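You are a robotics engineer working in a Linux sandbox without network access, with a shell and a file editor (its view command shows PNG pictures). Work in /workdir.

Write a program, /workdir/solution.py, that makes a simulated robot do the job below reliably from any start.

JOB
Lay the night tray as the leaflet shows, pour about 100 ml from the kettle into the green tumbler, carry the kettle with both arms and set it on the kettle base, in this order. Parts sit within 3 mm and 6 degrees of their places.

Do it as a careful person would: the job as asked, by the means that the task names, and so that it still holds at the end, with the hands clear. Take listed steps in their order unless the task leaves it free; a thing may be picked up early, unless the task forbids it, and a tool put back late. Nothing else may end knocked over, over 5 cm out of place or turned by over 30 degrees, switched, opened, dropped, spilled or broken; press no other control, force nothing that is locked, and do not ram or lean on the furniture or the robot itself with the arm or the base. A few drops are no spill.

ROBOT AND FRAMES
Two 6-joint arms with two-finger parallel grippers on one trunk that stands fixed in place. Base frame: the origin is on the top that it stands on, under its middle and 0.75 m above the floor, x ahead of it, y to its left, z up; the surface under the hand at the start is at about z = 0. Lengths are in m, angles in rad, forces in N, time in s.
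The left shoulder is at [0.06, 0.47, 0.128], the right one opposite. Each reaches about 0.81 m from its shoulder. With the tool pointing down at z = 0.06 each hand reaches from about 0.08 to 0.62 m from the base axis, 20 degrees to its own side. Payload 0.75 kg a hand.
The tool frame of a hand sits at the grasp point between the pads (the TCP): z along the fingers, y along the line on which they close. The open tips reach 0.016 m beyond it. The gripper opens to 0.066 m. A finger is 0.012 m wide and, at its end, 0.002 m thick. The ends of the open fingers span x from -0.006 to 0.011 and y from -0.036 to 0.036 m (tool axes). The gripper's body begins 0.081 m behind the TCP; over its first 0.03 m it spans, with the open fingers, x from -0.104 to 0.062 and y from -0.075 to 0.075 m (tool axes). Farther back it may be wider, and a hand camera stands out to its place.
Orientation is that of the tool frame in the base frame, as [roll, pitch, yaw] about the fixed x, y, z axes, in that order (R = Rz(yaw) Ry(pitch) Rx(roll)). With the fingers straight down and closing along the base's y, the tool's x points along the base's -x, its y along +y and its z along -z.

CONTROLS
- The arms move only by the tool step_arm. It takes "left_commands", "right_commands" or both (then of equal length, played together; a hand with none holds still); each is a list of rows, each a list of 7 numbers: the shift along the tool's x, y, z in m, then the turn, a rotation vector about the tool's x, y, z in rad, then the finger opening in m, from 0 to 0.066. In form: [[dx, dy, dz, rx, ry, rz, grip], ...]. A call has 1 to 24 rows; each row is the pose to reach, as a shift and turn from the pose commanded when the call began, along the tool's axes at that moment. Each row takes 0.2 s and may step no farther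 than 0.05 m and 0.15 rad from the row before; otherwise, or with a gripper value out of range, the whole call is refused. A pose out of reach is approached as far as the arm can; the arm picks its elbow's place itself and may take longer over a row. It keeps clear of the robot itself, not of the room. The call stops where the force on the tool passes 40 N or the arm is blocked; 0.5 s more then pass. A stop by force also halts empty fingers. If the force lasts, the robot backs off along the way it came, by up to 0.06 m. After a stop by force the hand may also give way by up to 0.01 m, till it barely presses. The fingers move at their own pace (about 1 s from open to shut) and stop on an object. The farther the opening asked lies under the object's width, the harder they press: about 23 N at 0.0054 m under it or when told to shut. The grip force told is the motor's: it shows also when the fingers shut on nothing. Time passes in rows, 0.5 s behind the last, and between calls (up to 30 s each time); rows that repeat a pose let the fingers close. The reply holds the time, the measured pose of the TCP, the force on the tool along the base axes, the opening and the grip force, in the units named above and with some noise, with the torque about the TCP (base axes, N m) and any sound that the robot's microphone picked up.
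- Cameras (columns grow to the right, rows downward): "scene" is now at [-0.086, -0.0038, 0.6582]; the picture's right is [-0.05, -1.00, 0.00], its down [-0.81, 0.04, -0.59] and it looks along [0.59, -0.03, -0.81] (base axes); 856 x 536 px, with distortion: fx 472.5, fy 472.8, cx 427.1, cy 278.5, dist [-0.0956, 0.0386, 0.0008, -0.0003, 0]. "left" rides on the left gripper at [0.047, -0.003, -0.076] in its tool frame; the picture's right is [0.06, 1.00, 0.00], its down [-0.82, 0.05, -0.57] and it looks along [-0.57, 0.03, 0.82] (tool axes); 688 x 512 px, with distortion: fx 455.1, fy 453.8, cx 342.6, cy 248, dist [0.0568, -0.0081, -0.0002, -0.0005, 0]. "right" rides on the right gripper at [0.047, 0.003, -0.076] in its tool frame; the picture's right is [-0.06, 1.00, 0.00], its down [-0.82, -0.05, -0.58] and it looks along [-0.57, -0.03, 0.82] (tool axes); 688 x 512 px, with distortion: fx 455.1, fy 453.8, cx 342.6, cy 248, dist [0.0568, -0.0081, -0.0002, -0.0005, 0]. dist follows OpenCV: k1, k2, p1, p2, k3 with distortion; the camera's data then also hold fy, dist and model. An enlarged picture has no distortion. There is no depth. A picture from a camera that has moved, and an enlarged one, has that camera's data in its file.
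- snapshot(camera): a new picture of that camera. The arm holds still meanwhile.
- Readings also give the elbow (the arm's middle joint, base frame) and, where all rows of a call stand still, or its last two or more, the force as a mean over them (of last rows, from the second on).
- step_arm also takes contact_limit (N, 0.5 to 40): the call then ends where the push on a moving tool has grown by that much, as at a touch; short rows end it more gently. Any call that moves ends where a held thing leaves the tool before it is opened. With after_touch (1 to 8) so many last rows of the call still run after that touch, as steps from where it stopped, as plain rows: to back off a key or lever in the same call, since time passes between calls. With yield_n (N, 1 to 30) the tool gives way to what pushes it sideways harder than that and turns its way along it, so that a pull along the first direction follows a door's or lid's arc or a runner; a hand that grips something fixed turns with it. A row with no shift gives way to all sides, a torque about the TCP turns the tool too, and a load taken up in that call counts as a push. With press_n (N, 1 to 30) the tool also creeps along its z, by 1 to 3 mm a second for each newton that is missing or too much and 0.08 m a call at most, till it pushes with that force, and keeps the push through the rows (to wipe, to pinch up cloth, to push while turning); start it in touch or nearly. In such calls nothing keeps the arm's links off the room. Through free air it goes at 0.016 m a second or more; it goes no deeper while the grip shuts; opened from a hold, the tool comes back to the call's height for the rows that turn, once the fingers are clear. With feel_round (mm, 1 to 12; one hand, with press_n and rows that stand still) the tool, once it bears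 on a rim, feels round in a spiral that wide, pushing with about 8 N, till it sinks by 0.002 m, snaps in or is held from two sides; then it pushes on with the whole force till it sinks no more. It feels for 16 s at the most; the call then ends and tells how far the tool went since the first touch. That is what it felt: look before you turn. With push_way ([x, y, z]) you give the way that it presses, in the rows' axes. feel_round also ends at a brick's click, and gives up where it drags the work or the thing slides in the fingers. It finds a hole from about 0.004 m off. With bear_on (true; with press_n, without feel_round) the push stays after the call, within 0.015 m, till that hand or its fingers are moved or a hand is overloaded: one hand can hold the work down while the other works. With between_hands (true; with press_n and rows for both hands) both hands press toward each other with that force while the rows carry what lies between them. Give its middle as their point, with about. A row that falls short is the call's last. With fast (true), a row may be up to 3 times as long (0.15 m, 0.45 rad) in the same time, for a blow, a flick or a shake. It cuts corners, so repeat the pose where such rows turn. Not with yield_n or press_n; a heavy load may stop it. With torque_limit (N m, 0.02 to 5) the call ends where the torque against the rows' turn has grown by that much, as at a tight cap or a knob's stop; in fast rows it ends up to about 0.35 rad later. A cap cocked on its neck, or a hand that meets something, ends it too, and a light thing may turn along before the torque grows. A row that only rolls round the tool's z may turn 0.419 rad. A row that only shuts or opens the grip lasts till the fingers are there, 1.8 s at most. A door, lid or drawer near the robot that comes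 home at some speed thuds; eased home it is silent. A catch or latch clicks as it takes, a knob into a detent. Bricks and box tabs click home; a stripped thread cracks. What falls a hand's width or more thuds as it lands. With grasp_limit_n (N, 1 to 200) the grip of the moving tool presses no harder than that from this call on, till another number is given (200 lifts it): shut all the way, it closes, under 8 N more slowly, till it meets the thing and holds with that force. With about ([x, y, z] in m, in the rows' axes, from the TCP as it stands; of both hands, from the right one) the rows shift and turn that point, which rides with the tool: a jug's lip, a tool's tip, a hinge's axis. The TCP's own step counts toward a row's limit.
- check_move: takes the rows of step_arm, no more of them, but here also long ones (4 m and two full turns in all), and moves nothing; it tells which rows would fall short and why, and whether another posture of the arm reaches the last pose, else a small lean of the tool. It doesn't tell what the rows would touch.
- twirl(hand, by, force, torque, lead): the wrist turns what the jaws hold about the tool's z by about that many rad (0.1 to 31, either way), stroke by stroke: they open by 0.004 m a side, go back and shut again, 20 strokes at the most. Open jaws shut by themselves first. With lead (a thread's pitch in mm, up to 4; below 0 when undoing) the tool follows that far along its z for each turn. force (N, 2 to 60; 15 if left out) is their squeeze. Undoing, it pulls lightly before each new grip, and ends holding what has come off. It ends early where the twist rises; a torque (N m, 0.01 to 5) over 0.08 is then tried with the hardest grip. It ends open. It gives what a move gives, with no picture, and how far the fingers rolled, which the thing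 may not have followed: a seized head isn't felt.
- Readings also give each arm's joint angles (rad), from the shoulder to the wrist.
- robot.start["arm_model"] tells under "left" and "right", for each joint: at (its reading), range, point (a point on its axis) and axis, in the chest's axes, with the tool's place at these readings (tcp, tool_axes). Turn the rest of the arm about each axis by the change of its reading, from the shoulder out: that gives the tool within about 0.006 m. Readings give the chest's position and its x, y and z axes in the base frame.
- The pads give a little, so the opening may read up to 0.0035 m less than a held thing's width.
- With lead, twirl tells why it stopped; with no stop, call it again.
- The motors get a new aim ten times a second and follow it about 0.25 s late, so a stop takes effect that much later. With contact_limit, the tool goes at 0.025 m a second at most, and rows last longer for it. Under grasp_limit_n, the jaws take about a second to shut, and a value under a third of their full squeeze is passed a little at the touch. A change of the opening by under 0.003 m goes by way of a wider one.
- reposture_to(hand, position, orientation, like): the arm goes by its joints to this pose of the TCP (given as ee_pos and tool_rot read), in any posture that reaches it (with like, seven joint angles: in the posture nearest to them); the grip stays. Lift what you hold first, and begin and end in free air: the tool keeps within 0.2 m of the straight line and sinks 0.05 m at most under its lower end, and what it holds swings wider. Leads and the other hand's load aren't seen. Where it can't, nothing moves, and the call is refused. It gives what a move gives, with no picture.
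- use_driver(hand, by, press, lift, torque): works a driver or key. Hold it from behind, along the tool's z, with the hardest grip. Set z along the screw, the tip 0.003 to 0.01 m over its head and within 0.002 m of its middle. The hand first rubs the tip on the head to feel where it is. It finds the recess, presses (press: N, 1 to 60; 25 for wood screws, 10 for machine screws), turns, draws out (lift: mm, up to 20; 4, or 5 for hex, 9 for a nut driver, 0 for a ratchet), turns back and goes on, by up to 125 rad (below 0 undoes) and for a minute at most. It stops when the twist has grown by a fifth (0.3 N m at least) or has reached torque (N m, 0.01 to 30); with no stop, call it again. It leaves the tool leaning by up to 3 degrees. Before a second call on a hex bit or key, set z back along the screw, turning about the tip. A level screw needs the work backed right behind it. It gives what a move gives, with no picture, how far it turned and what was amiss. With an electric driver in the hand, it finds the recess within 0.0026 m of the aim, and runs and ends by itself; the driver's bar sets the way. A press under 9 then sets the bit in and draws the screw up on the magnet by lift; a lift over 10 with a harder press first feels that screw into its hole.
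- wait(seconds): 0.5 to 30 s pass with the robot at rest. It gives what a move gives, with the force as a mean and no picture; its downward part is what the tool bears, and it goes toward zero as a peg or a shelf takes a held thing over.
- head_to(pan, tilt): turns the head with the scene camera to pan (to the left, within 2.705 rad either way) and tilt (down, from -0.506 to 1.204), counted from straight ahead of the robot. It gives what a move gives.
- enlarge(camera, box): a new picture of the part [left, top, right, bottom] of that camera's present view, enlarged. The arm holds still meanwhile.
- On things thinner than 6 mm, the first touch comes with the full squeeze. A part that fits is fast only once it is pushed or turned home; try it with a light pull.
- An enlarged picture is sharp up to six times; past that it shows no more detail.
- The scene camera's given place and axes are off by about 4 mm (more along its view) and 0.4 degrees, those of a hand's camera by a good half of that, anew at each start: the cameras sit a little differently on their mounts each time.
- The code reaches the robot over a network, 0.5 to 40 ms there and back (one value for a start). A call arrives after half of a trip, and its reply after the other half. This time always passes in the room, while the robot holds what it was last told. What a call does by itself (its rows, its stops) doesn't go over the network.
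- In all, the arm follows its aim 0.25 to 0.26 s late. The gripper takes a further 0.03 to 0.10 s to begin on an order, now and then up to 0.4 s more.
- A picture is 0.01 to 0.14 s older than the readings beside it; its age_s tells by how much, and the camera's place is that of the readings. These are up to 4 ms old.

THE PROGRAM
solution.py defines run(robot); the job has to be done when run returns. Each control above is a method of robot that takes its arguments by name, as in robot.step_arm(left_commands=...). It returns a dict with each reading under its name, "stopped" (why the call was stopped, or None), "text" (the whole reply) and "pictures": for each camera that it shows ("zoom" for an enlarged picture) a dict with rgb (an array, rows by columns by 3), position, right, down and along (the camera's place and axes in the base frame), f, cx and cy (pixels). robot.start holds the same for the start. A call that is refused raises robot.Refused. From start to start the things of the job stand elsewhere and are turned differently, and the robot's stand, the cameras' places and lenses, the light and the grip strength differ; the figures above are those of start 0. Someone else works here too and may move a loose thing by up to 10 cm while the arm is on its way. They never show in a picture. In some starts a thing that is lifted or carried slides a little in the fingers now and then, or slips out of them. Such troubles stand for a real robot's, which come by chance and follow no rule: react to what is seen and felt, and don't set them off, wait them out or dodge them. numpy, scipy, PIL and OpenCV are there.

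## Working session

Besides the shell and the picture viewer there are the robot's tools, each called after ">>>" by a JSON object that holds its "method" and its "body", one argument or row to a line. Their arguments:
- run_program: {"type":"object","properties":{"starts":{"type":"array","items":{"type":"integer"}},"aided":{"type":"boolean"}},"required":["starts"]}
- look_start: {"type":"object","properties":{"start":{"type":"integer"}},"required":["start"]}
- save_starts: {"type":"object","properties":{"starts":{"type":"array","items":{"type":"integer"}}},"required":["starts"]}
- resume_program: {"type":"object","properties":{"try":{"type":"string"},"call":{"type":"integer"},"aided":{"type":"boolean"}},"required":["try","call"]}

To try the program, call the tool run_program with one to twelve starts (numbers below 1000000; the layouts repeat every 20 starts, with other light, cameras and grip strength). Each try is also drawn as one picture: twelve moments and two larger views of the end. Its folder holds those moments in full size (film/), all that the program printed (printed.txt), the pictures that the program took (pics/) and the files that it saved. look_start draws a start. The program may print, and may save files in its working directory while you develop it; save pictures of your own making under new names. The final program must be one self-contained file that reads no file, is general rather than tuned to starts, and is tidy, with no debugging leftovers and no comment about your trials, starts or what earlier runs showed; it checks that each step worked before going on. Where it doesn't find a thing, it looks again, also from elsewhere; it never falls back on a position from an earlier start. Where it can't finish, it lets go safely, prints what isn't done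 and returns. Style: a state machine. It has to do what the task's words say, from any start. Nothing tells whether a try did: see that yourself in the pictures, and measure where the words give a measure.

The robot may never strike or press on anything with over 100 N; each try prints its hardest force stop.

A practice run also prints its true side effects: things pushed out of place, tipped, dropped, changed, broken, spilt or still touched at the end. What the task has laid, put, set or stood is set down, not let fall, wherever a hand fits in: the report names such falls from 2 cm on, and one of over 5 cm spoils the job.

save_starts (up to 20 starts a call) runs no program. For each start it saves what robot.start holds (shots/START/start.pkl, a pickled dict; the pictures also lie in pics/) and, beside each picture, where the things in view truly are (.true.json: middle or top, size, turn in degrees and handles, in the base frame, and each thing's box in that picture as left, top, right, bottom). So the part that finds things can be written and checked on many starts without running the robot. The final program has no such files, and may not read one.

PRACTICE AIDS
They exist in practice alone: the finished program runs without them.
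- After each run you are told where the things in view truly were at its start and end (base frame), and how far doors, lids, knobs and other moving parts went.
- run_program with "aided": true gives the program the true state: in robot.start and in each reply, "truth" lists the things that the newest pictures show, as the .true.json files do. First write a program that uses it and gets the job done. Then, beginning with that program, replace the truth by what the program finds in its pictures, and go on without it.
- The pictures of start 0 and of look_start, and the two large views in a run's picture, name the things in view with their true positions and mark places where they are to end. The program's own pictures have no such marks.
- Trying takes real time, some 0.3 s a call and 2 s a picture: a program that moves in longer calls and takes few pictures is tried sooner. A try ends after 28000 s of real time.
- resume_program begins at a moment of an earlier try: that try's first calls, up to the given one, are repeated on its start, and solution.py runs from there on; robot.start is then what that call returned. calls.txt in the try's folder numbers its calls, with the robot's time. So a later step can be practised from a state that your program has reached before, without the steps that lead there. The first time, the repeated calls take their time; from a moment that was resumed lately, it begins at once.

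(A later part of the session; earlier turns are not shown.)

View /workdir/v/m0.png

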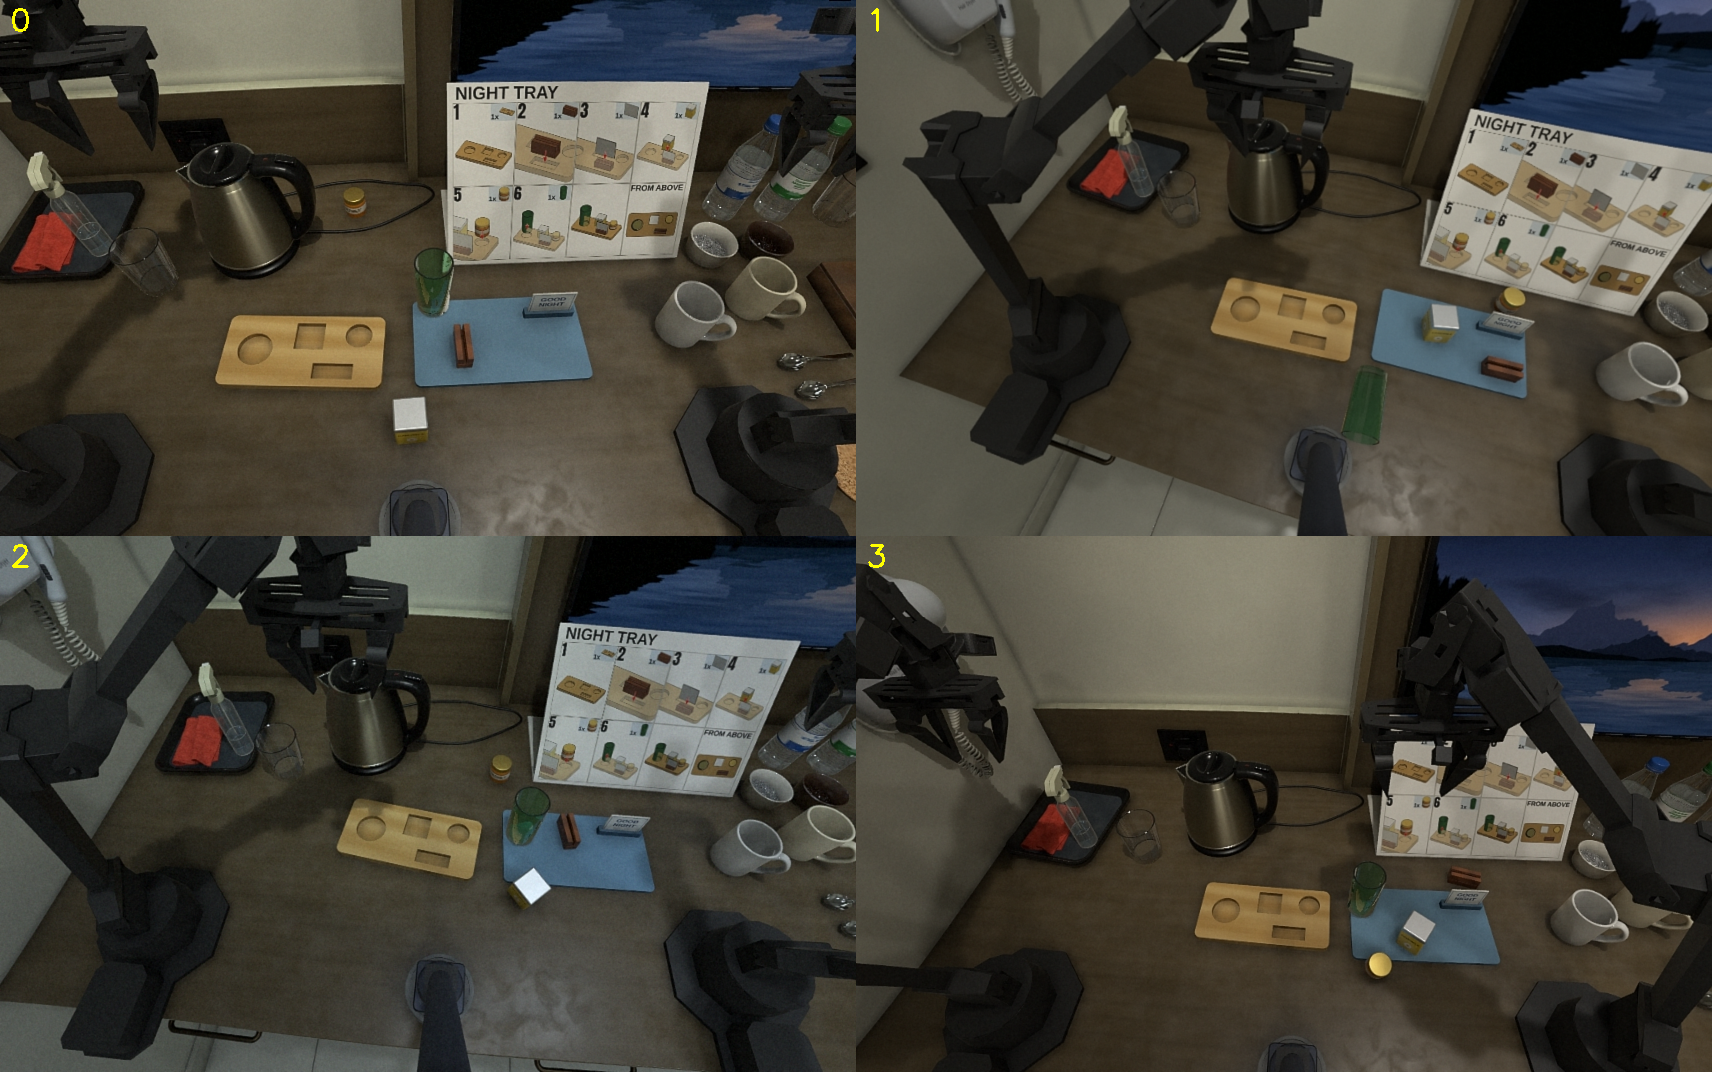

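View /workdir/v/m1.png

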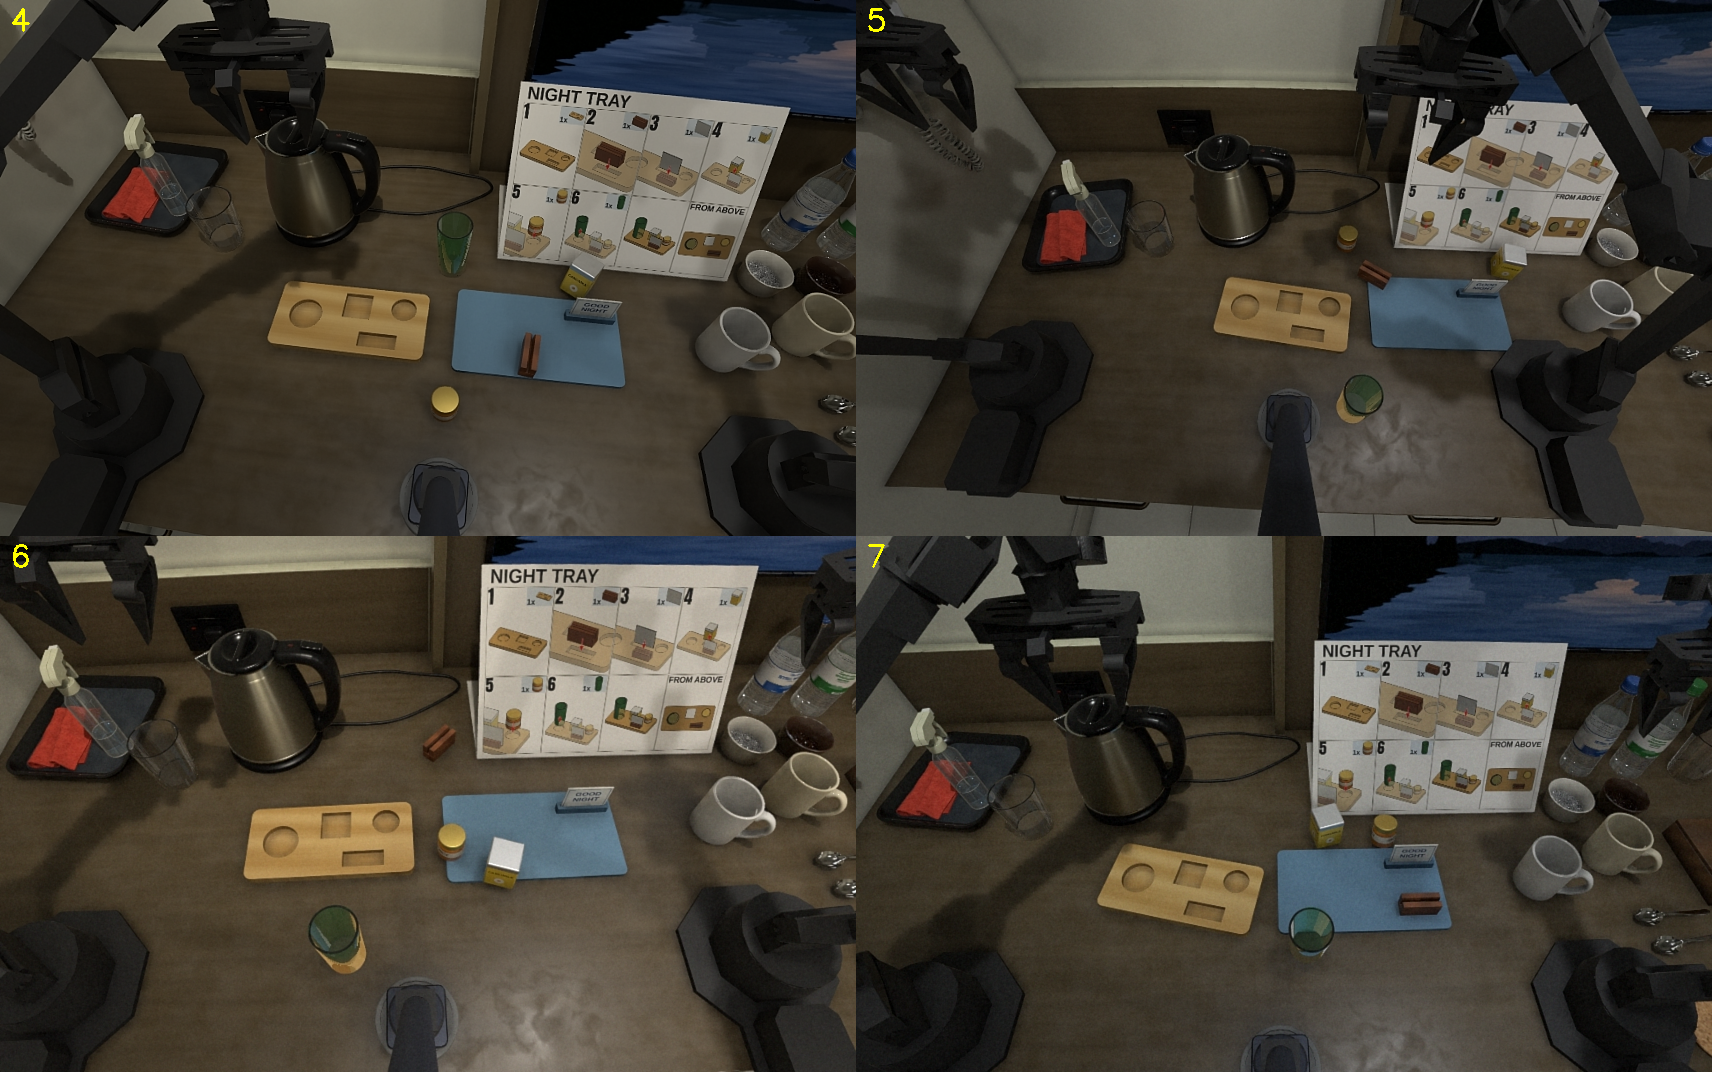

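View /workdir/v/m2.png

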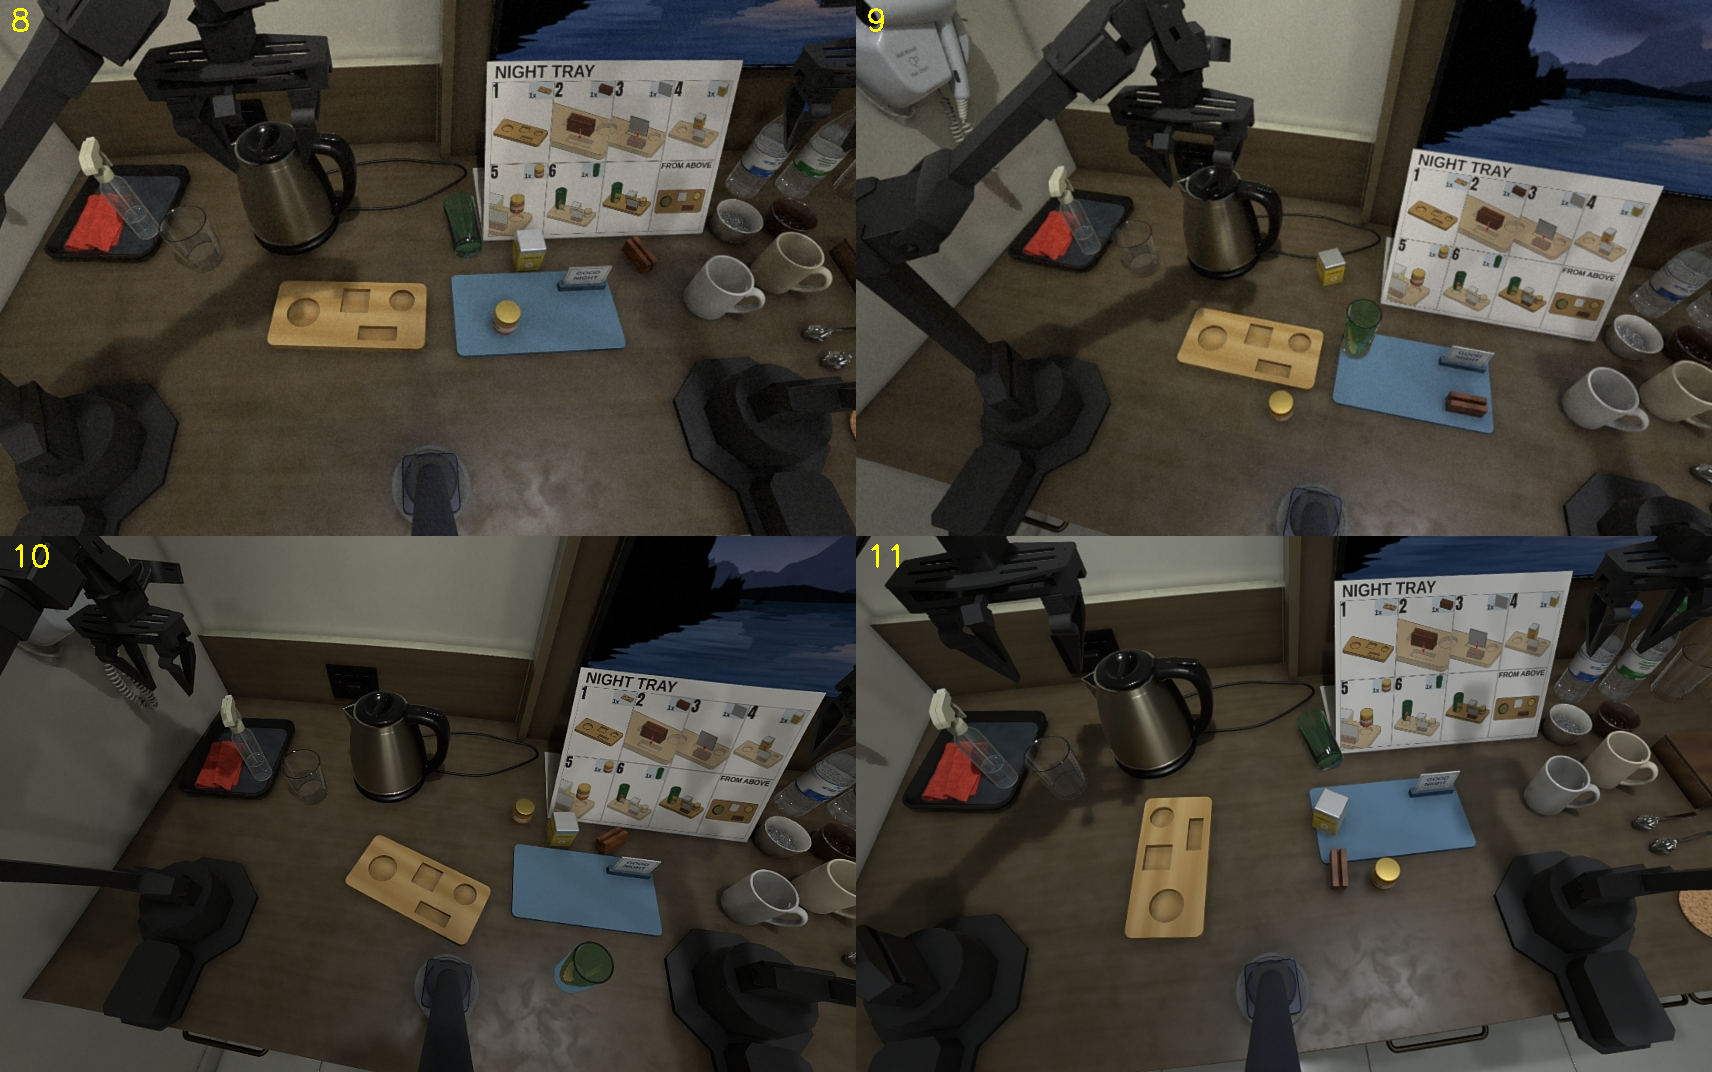

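View /workdir/v/m3.png

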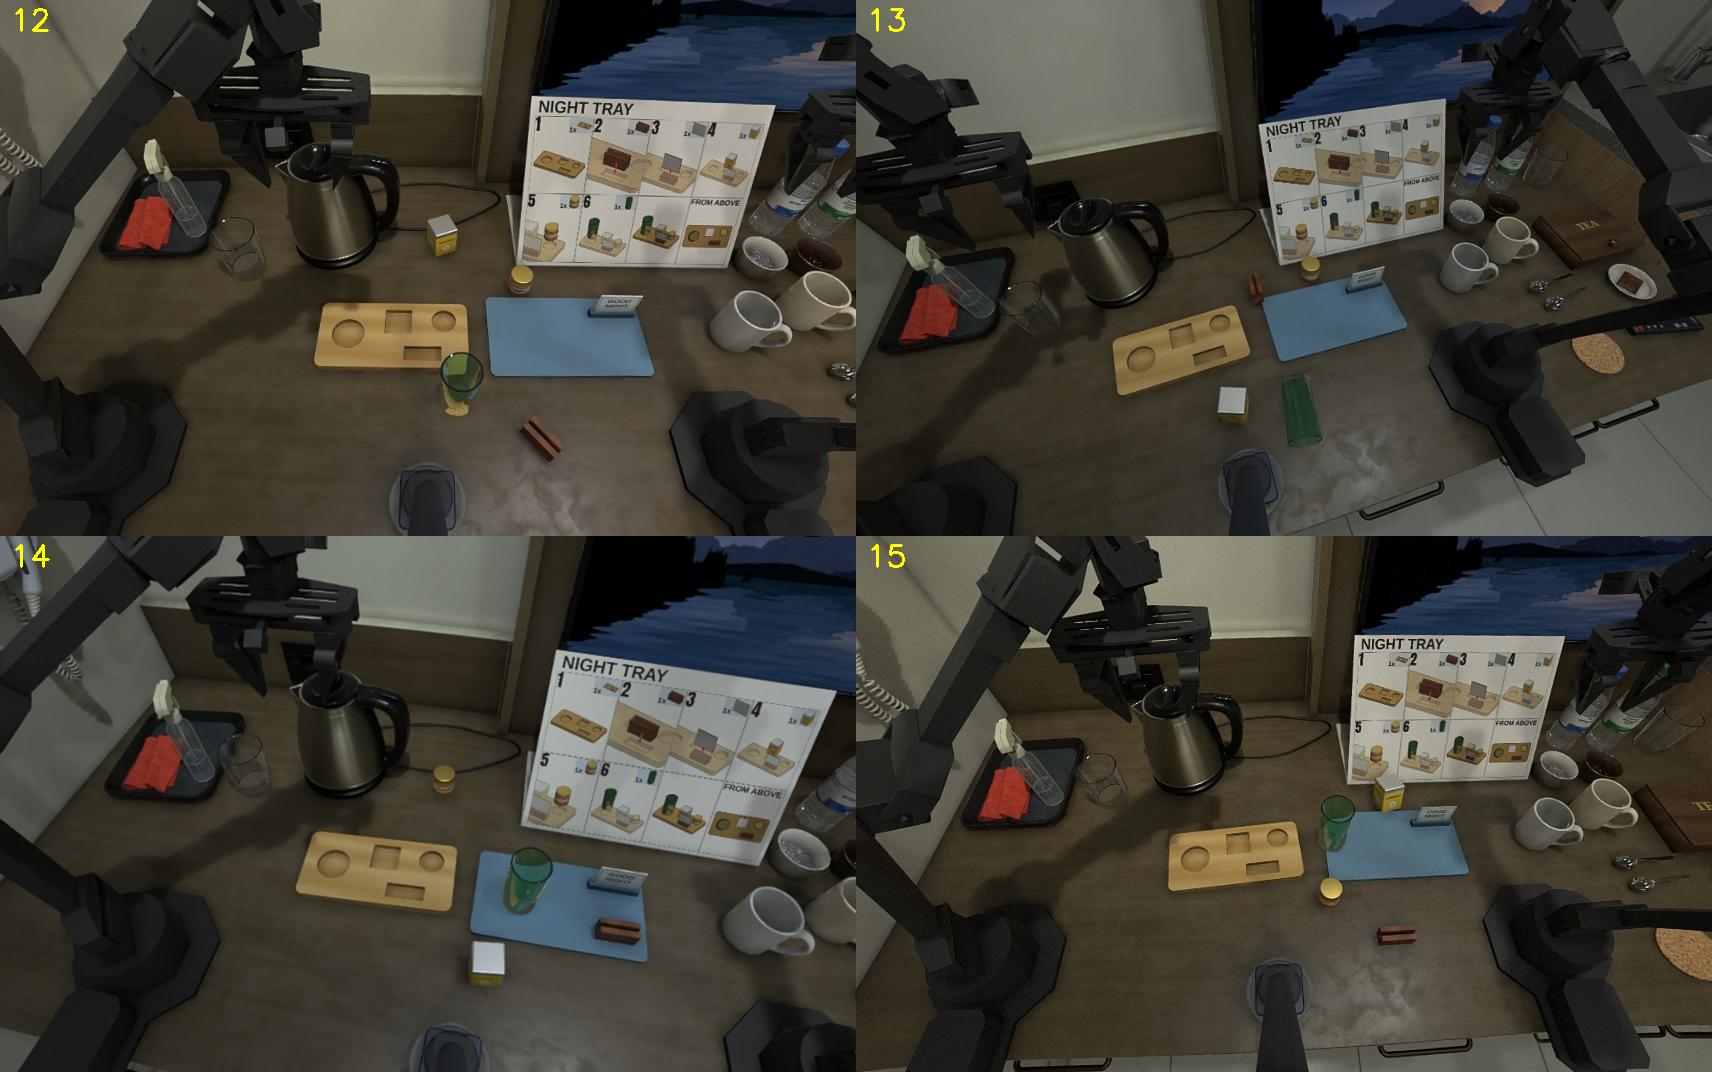

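View /workdir/v/m4.png

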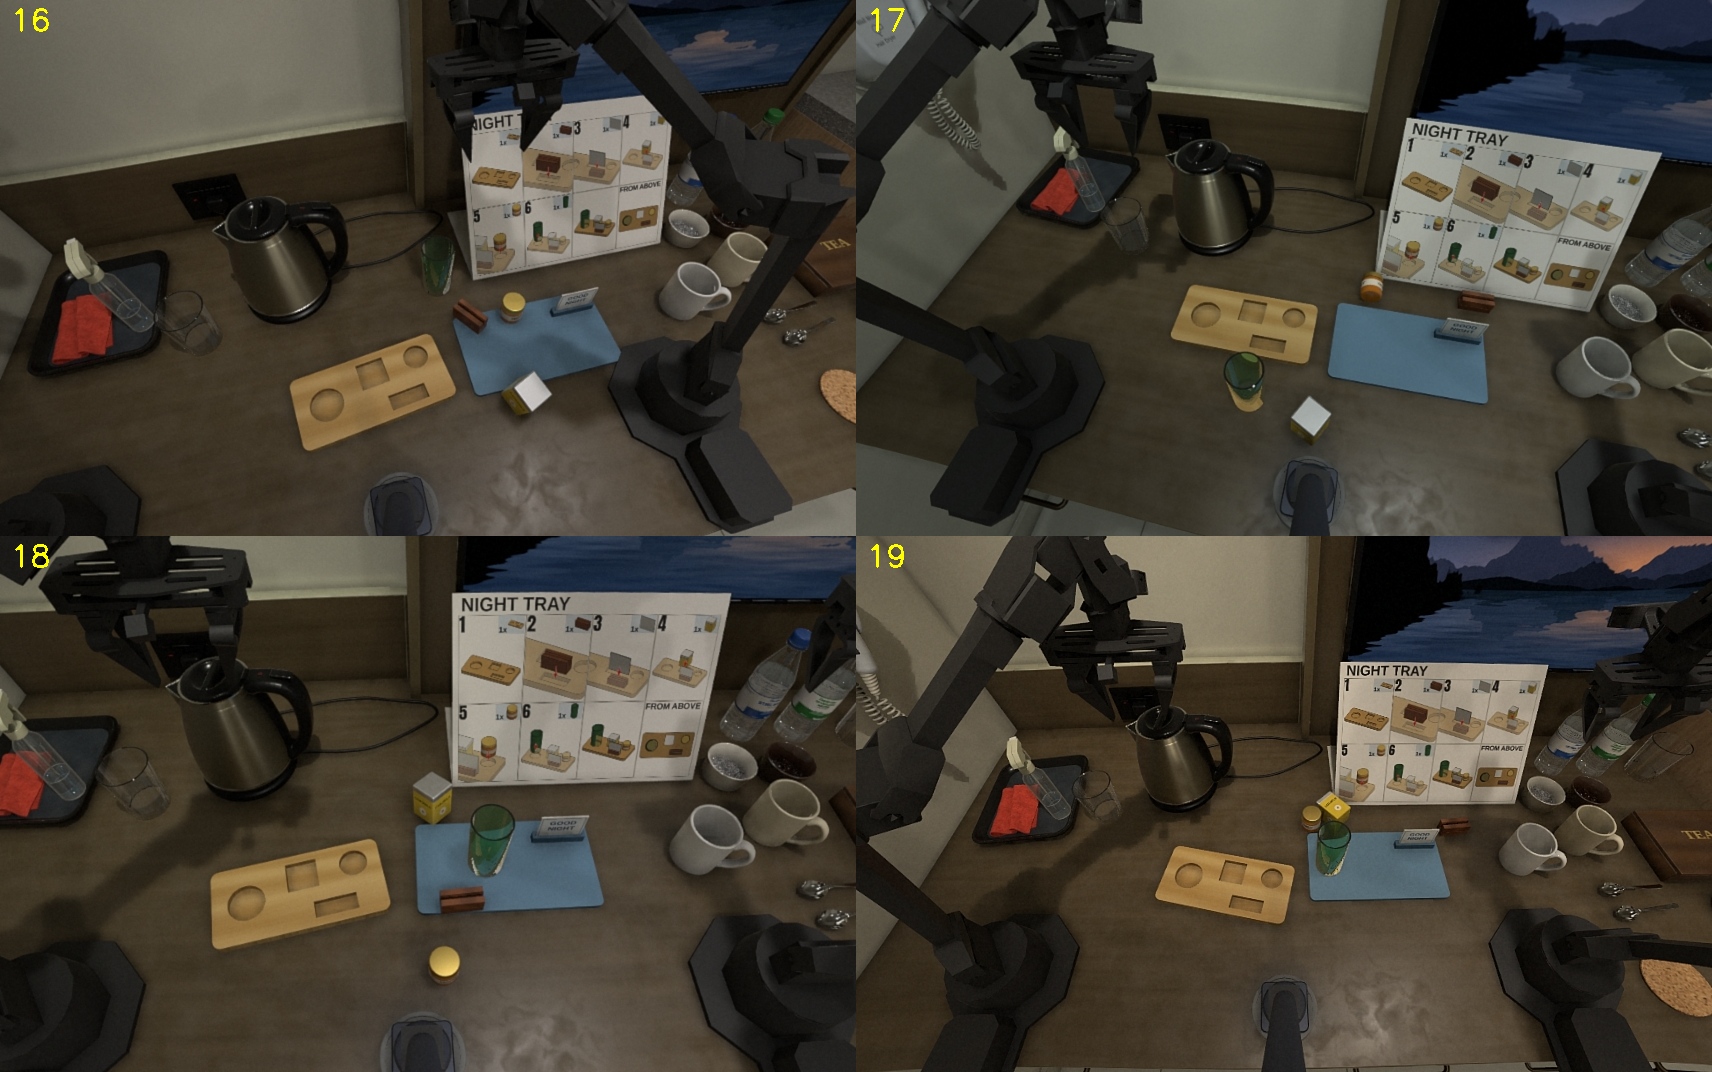

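```bash
cd /workdir; cat > solution.py <<'E'
import numpy as np, time
def run(robot):
    print(robot.start.keys())
    print(robot.start.get('truth'))
    for box in ([440,75,715,270],[445,95,580,185],[570,95,710,185],[445,180,580,265],[565,180,700,265],[165,130,325,290],[205,300,395,400],[400,240,520,380],[505,280,595,335],[380,385,440,450],[330,175,380,225]):
        t=time.time()
        r=robot.enlarge(camera='scene',box=box)
        print(time.time()-t,{k:(v if k!='rgb' else v.shape) for k,v in r['pictures']['zoom'].items()})
    print(r.keys(), r['text'])
    r=robot.step_arm(left_commands=[[0,0,0.02,0,0,0,0.066]],right_commands=[[0,0,0.0,0,0,0,0.03]])
    print(r.keys(), r['text'], r['pictures'].keys())
    r=robot.check_move(left_commands=[[0,0,0.02,0,0,0,0.066],[0.5,0,0.02,0,0,0,0.066]])
    print(r.keys(), r['text'])
    r=robot.wait(seconds=1)
    print(r.keys(), r['text'])
    r=robot.head_to(pan=0,tilt=1.0)
    print(r.keys(), r['text'], r['pictures'].keys())
    print(dir(robot))
E
```

```text
(no output)
```

>>> {"method": "run_program", "body": {
  "starts": [0],
  "aided": true
}}

```text
start 0: the program ran to its end; ended at 4 s after 15 calls; force stops 0; side effects: none; picture: runs/002_start0/film.png
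truly, at the start (base frame, m): bamboo night tray middle [0.254, 0.171, 0.008], turned -93.0 degrees; green tumbler middle [0.333, -0.034, 0.063], turned -134.0 degrees; camomile tin middle [0.13, 0.008, 0.031], turned -178.0 degrees; mini honey jar middle [0.56, 0.103, 0.023], turned 165.0 degrees; card holder middle [0.246, -0.075, 0.023], turned 1.0 degrees; good night card middle [0.305, -0.22, 0.038], turned -90.0 degrees; kettle middle [0.482, 0.258, 0.108], turned -93.0 degrees; kettle base middle [0.483, 0.285, 0.012], turned -93.0 degrees; kettle lid middle [0.484, 0.286, 0.192], turned to -0.0 degrees (shut 0.0, open 80.0); kettle switch middle [0.478, 0.184, 0.197], turned to 0.0 degrees (shut 0.0, open 14.0); mug middle [0.26, -0.445, 0.043], turned -125.0 degrees; lid middle [0.535, -0.62, 0.21], turned -80.0 degrees; mug middle [0.3, -0.585, 0.043], turned -140.0 degrees; sugar pot middle [0.425, -0.545, 0.021], turned -90.0 degrees; lid middle [0.53, -0.73, 0.21], turned -110.0 degrees; still water bottle middle [0.535, -0.62, 0.107], turned -80.0 degrees
truly, at the end (base frame, m): bamboo night tray middle [0.254, 0.171, 0.008], turned -93.0 degrees; green tumbler middle [0.333, -0.034, 0.063], turned -134.0 degrees; camomile tin middle [0.13, 0.008, 0.031], turned -178.0 degrees; mini honey jar middle [0.56, 0.103, 0.023], turned 165.0 degrees; card holder middle [0.246, -0.075, 0.023], turned 1.0 degrees; good night card middle [0.305, -0.22, 0.038], turned -90.0 degrees; kettle middle [0.482, 0.258, 0.108], turned -93.0 degrees; kettle base middle [0.483, 0.285, 0.012], turned -93.0 degrees; kettle lid middle [0.484, 0.286, 0.192], turned to -0.0 degrees (shut 0.0, open 80.0); kettle switch middle [0.478, 0.184, 0.197], turned to 0.0 degrees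 (shut 0.0, open 14.0); mug middle [0.26, -0.445, 0.043], turned -125.0 degrees; lid middle [0.535, -0.62, 0.21], turned -80.0 degrees; mug middle [0.3, -0.585, 0.043], turned -140.0 degrees; sugar pot middle [0.425, -0.545, 0.021], turned -90.0 degrees; glass middle [0.405, 0.444, 0.05], turned -70.0 degrees; still water bottle middle [0.535, -0.62, 0.107], turned -80.0 degrees
truly, parts that move: kettle lid turns from 0 (shut) to 80 (open) degrees: -0 at the start, -0 to -0 on the way, -0 at the end; kettle switch turns from 0 (shut) to 14 (open) degrees: 0 at the start, 0 to 0 on the way, 0 at the end
', 'head pan, tilt', 'truth', 'pictures']) clock: 2.8
left_ee_pos: [0.328, 0.3011, 0.3424]
left_tool_rot: [3.129, -0.017, -3.142]
left_contact_force: [5.0, -2.4, 4.2]
left_mean force: [4.42, -3.28, 4.52]
left_moment: [0.04, 0.13, 0.02]
left_grip_width: 0.066
left_gripper_force: 0.0
left_joint angles: [0.564, -0.056, 0.0, 1.248, -0.002, 1.974, 0.562]
left_elbow: [0.096, 0.447, 0.431]
right_ee_pos: [0.3001, -0.4699, 0.3263]
right_tool_rot: [-3.14, -0.007, -3.139]
right_contact_force: [0.2, 0.0, -0.3]
right_mean force: [-0.16, -0.25, -0.53]
right_moment: [-0.01, -0.07, 0.03]
right_grip_width: 0.03
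right_gripper_force: 0.0
right_joint angles: [0.002, -0.337, 0.0, 1.585, -0.002, 1.902, -0.002]
right_elbow: [0.017, -0.4699, 0.4308]
chest position: [-0.0002, 0.0, 0.128]
chest axes: [[1.0, 0.0, 0.0], [0.0, 1.0, 0.0], [0.0, 0.0, 1.0]]
head pan, tilt: [-0.051, 0.937]
dict_keys(['stopped', 'text', 'clock', 'left_ee_pos', 'left_tool_rot', 'left_contact_force', 'left_moment', 'left_grip_width', 'left_gripper_force', 'left_joint angles', 'left_elbow', 'right_ee_pos', 'right_tool_rot', 'right_contact_force', 'right_moment', 'right_grip_width', 'right_gripper_force', 'right_joint angles', 'right_elbow', 'chest position', 'chest axes', 'head pan, tilt', 'truth', 'pictures']) clock: 3.8
left_ee_pos: [0.3279, 0.3012, 0.3424]
left_tool_rot: [3.129, -0.017, -3.142]
left_contact_force: [4.0, -2.8, 3.9]
left_moment: [0.03, 0.08, 0.0]
left_grip_width: 0.066
left_gripper_force: 0.0
left_joint angles: [0.564, -0.058, 0.0, 1.248, -0.002, 1.972, 0.562]
left_elbow: [0.096, 0.447, 0.431]
right_ee_pos: [0.3001, -0.4699, 0.3264]
right_tool_rot: [-3.14, -0.007, -3.139]
right_contact_force: [-0.1, -0.1, -0.6]
right_moment: [0.02, -0.09, 0.0]
right_grip_width: 0.03
right_gripper_force: 0.2
right_joint angles: [0.002, -0.337, 0.0, 1.585, -0.002, 1.902, -0.002]
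right_elbow: [0.017, -0.4699, 0.4308]
chest position: [-0.0002, 0.0, 0.128]
chest axes: [[1.0, 0.0, 0.0], [0.0, 1.0, 0.0], [0.0, 0.0, 1.0]]
head pan, tilt: [-0.002, 1.002] dict_keys([])
['Refused', '__class__', '__delattr__', '__dict__', '__dir__', '__doc__', '__eq__', '__firstlineno__', '__format__', '__ge__', '__getattr__', '__getattribute__', '__getstate__', '__gt__', '__hash__', '__init__', '__init_subclass__', '__le__', '__lt__', '__module__', '__ne__', '__new__', '__reduce__', '__reduce_ex__', '__repr__', '__setattr__', '__sizeof__', '__static_attributes__', '__str__', '__subclasshook__', '__weakref__', '_answer', '_n', 'start']
```

```bash
cd /workdir; ls -R runs/002_start0; cat runs/002_start0/calls.txt; cut -c1-600 runs/002_start0/printed.txt | head -40
```

```text
runs/002_start0:
calls.txt
film
film.png
pics
printed.txt
solution.py

runs/002_start0/film:
00_0s.png
01_0s.png
02_0s.png
03_0s.png
04_0s.png
05_0s.png
06_4s.png
07_4s.png
08_4s.png
09_4s.png
10_4s.png
11_4s.png

runs/002_start0/pics:
000_left.json
000_left.png
000_right.json
000_right.png
000_scene.json
000_scene.png
001_zoom.json
001_zoom.png
002_zoom.json
002_zoom.png
003_zoom.json
003_zoom.png
004_zoom.json
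004_zoom.png
005_zoom.json
005_zoom.png
006_zoom.json
006_zoom.png
007_zoom.json
007_zoom.png
008_zoom.json
008_zoom.png
009_zoom.json
009_zoom.png
010_zoom.json
010_zoom.png
011_zoom.json
011_zoom.png
1 0.1 s enlarge
2 0.1 s enlarge
3 0.1 s enlarge
4 0.2 s enlarge
5 0.2 s enlarge
6 0.3 s enlarge
7 0.3 s enlarge
8 0.3 s enlarge
9 0.4 s enlarge
10 0.4 s enlarge
11 0.5 s enlarge
12 1.2 s step_arm
13 1.2 s check_move
14 2.8 s wait
15 3.8 s head_to
dict_keys(['stopped', 'text', 'clock', 'left_ee_pos', 'left_tool_rot', 'left_contact_force', 'left_moment', 'left_grip_width', 'left_gripper_force', 'left_joint angles', 'left_elbow', 'right_ee_pos', 'right_tool_rot', 'right_contact_force', 'right_moment', 'right_grip_width', 'right_gripper_force', 'right_joint angles', 'right_elbow', 'chest position', 'chest axes', 'head pan, tilt', 'truth', 'pictures', 'arm_model'])
[{'name': 'bamboo night tray', 'centre': [0.254, 0.171, 0.008], 'size': [0.25, 0.12, 0.015], 'yaw': -93.0, 'tilt': 0, 'foot_top_z': [0.0, 0.015]}, {'name': 'green tumbler', 'centre': [0.333, -0.034, 0.063], 'size': [0.059, 0.058, 0.11], 'yaw': -134.0, 'tilt': 0, 'foot_top_z': [0.008, 0.118]}, {'name': 'camomile tin', 'centre': [0.13, 0.008, 0.031], 'size': [0.045, 0.045, 0.062], 'yaw': -178.0, 'tilt': 0, 'foot_top_z': [0.0, 0.062]}, {'name': 'mini honey jar', 'centre': [0.56, 0.103, 0.023], 'size': [0.04, 0.04, 0.045], 'yaw': 165.0, 'tilt': 0, 'foot_top_z': [0.0, 0.045]}, {'name': 'card holder
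1.3320410251617432 {'position': array([-0.086 , -0.0038,  0.6582]), 'right': array([-0.0503, -0.9987,  0.    ]), 'down': array([-0.8053,  0.0406, -0.5914]), 'along': array([ 0.5907, -0.0298, -0.8064]), 'f': 1238.2, 'cx': 15.9, 'cy': 558.7, 'age_s': 0.088, 'rgb': (537, 856, 3)}
0.7571942806243896 {'position': array([-0.086 , -0.0038,  0.6582]), 'right': array([-0.0503, -0.9987,  0.    ]), 'down': array([-0.8053,  0.0406, -0.5914]), 'along': array([ 0.5907, -0.0298, -0.8064]), 'f': 2692.6, 'cx': -69.7, 'cy': 1071.1, 'age_s': 0.094, 'rgb': (537, 856, 3)}
0.8254930973052979 {'position': array([-0.086 , -0.0038,  0.6582]), 'right': array([-0.0503, -0.9987,  0.    ]), 'down': array([-0.8053,  0.0406, -0.5914]), 'along': array([ 0.5907, -0.0298, -0.8064]), 'f': 2614.2, 'cx': -790.0, 'cy': 1060.4, 'age_s': 0.111, 'rgb': (537, 856, 3)}
0.7149481773376465 {'position': array([-0.086 , -0.0038,  0.6582]), 'right': array([-0.0503, -0.9987,  0.    ]), 'down': array([-0.8053,  0.0406, -0.5914]), 'along': array([ 0.5907, -0.0298, -0.8064]), 'f': 2934.8, 'cx': -109.5, 'cy': 620.4, 'age_s': 0.108, 'rgb': (537, 856, 3)}
0.7575092315673828 {'position': array([-0.086 , -0.0038,  0.6582]), 'right': array([-0.0503, -0.9987,  0.    ]), 'down': array([-0.8053,  0.0406, -0.5914]), 'along': array([ 0.5907, -0.0298, -0.8064]), 'f': 2824.7, 'cx': -831.3, 'cy': 613.6, 'age_s': 0.105, 'rgb': (537, 856, 3)}
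1.0086219310760498 {'position': array([-0.086 , -0.0038,  0.6582]), 'right': array([-0.0503, -0.9987,  0.    ]), 'down': array([-0.8053,  0.0406, -0.5914]), 'along': array([ 0.5907, -0.0298, -0.8064]), 'f': 1531.6, 'cx': 1034.0, 'cy': 498.7, 'age_s': 0.088, 'rgb': (537, 856, 3)}
0.8785295486450195 {'position': array([-0.086 , -0.0038,  0.6582]), 'right': array([-0.0504, -0.9987,  0.    ]), 'down': array([-0.8053,  0.0406, -0.5914]), 'along': array([ 0.5907, -0.0298, -0.8064]), 'f': 2069.0, 'cx': 996.7, 'cy': -51.1, 'age_s': 0.095, 'rgb': (537, 856, 3)}
0.8272929191589355 {'position': array([-0.086 , -0.0038,  0.6582]), 'right': array([-0.0504, -0.9987,  0.    ]), 'down': array([-0.8053,  0.0406, -0.5914]), 'along': array([ 0.5907, -0.0298, -0.8064]), 'f': 1799.6, 'cx': 301.4, 'cy': 147.2, 'age_s': 0.101, 'rgb': (537, 856, 3)}
0.7669687271118164 {'position': array([-0.086 , -0.0038,  0.6582]), 'right': array([-0.0503, -0.9987,  0.    ]), 'down': array([-0.8053,  0.0406, -0.5914]), 'along': array([ 0.5907, -0.0298, -0.8064]), 'f': 4394.3, 'cx': -726.3, 'cy': -4.6, 'age_s': 0.108, 'rgb': (537, 856, 3)}
0.7862324714660645 {'position': array([-0.086 , -0.0038,  0.6582]), 'right': array([-0.0503, -0.9987,  0.    ]), 'down': array([-0.8053,  0.0406, -0.5914]), 'along': array([ 0.5907, -0.0298, -0.8064]), 'f': 3806.8, 'cx': 567.4, 'cy': -861.2, 'age_s': 0.082, 'rgb': (537, 856, 3)}
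0.9117312431335449 {'position': array([-0.086 , -0.0038,  0.6582]), 'right': array([-0.0503, -0.9987,  0.    ]), 'down': array([-0.8053,  0.0406, -0.5914]), 'along': array([ 0.5907, -0.0298, -0.8064]), 'f': 4991.8, 'cx': 1194.5, 'cy': 1103.0, 'age_s': 0.088, 'rgb': (537, 856, 3)}
dict_keys(['stopped', 'text', '10.56 times; it has an f, cx and cy of its own', 'truth', 'pictures']) 10.56 times; it has an f, cx and cy of its own
dict_keys(['stopped', 'text', 'clock', 'left_ee_pos', 'left_tool_rot', 'left_contact_force', 'left_moment', 'left_grip_width', 'left_gripper_force', 'left_joint angles', 'left_elbow', 'right_ee_pos', 'right_tool_rot', 'right_contact_force', 'right_moment', 'right_grip_width', 'right_gripper_force', 'right_joint angles', 'right_elbow', "left joints allow a turn about the tool's z of", "right joints allow a turn about the tool's z of", 'chest position', 'chest axes', 'head pan, tilt', 'truth', 'pictures']) clock: 1.2
left_ee_pos: [0.328, 0.3005, 0.343]
left_tool_rot: [3.128, -0.019, 3.141]
left_contact_force: [4.0, -3.4, 3.5]
left_moment: [0.02, 0.06, 0.02]
left_grip_width: 0.066
left_gripper_force: 0.1
left_joint angles: [0.564, -0.052, 0.0, 1.241, -0.002, 1.977, 0.564]
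left_elbow: [0.0969, 0.447, 0.431]
right_ee_pos: [0.3001, -0.4699, 0.3263]
right_tool_rot: [-3.14, -0.007, -3.139]
right_contact_force: [-0.2, -0.2, 0.1]
right_moment: [0.01, -0.11, 0.02]
right_grip_width: 0.03
right_gripper_force: 0.0
right_joint angles: [0.002, -0.337, 0.0, 1.585, -0.002, 1.901, -0.002]
right_elbow: [0.017, -0.4699, 0.4308]
left joints allow a turn about the tool's z of: [3.491, -2.443]
right joints allow a turn about the tool's z of: [2.967, -2.967]
chest position: [-0.0002, 0.0, 0.128]
chest axes: [[1.0, 0.0, 0.0], [0.0, 1.0, 0.0], [0.0, 0.0, 1.0]]
head pan, tilt: [-0.051, 0.937] dict_keys([])
dict_keys(['stopped', 'text', 'every row is in reach', 'truth', 'pictures']) every row is in reach
dict_keys(['stopped', 'text', 'clock', 'left_ee_pos', 'left_tool_rot', 'left_contact_force', 'left_mean force', 'left_moment', 'left_grip_width', 'left_gripper_force', 'left_joint angles', 'left_elbow', 'right_ee_pos', 'right_tool_rot', 'right_contact_force', 'right_mean force', 'right_moment', 'right_grip_width', 'right_gripper_force', 'right_joint angles', 'right_elbow', 'chest position', 'chest axes', 'head pan, tilt', 'truth', 'pictures']) clock: 2.8
left_ee_pos: [0.328, 0.3011, 0.3424]
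left_tool_rot: [3.129, -0.017, -3.142]
```

```bash
cd /workdir; cat > mont.py <<'E'
import sys,cv2,numpy as np
def montage(files,out,cols=2,w=None):
    ims=[cv2.imread(f) if isinstance(f,str) else f for f in files]
    if w: ims=[cv2.resize(i,(w,int(i.shape[0]*w/i.shape[1])),interpolation=cv2.INTER_AREA) for i in ims]
    H=max(i.shape[0] for i in ims);W=max(i.shape[1] for i in ims)
    rows=(len(ims)+cols-1)//cols
    M=np.zeros((rows*H,cols*W,3),np.uint8)
    for k,i in enumerate(ims):
        M[k//cols*H:k//cols*H+i.shape[0],k%cols*W:k%cols*W+i.shape[1]]=i
    cv2.imwrite(out,M)
if __name__=='__main__':
    montage(sys.argv[4:],sys.argv[1],int(sys.argv[2]),int(sys.argv[3]) or None)
E
P=runs/002_start0/pics; python3 mont.py v/a.png 2 0 $P/00[2-5]_zoom.png; python3 mont.py v/b.png 2 0 $P/00[6-9]_zoom.png $P/01*_zoom.png
```

```text
(no output)
```

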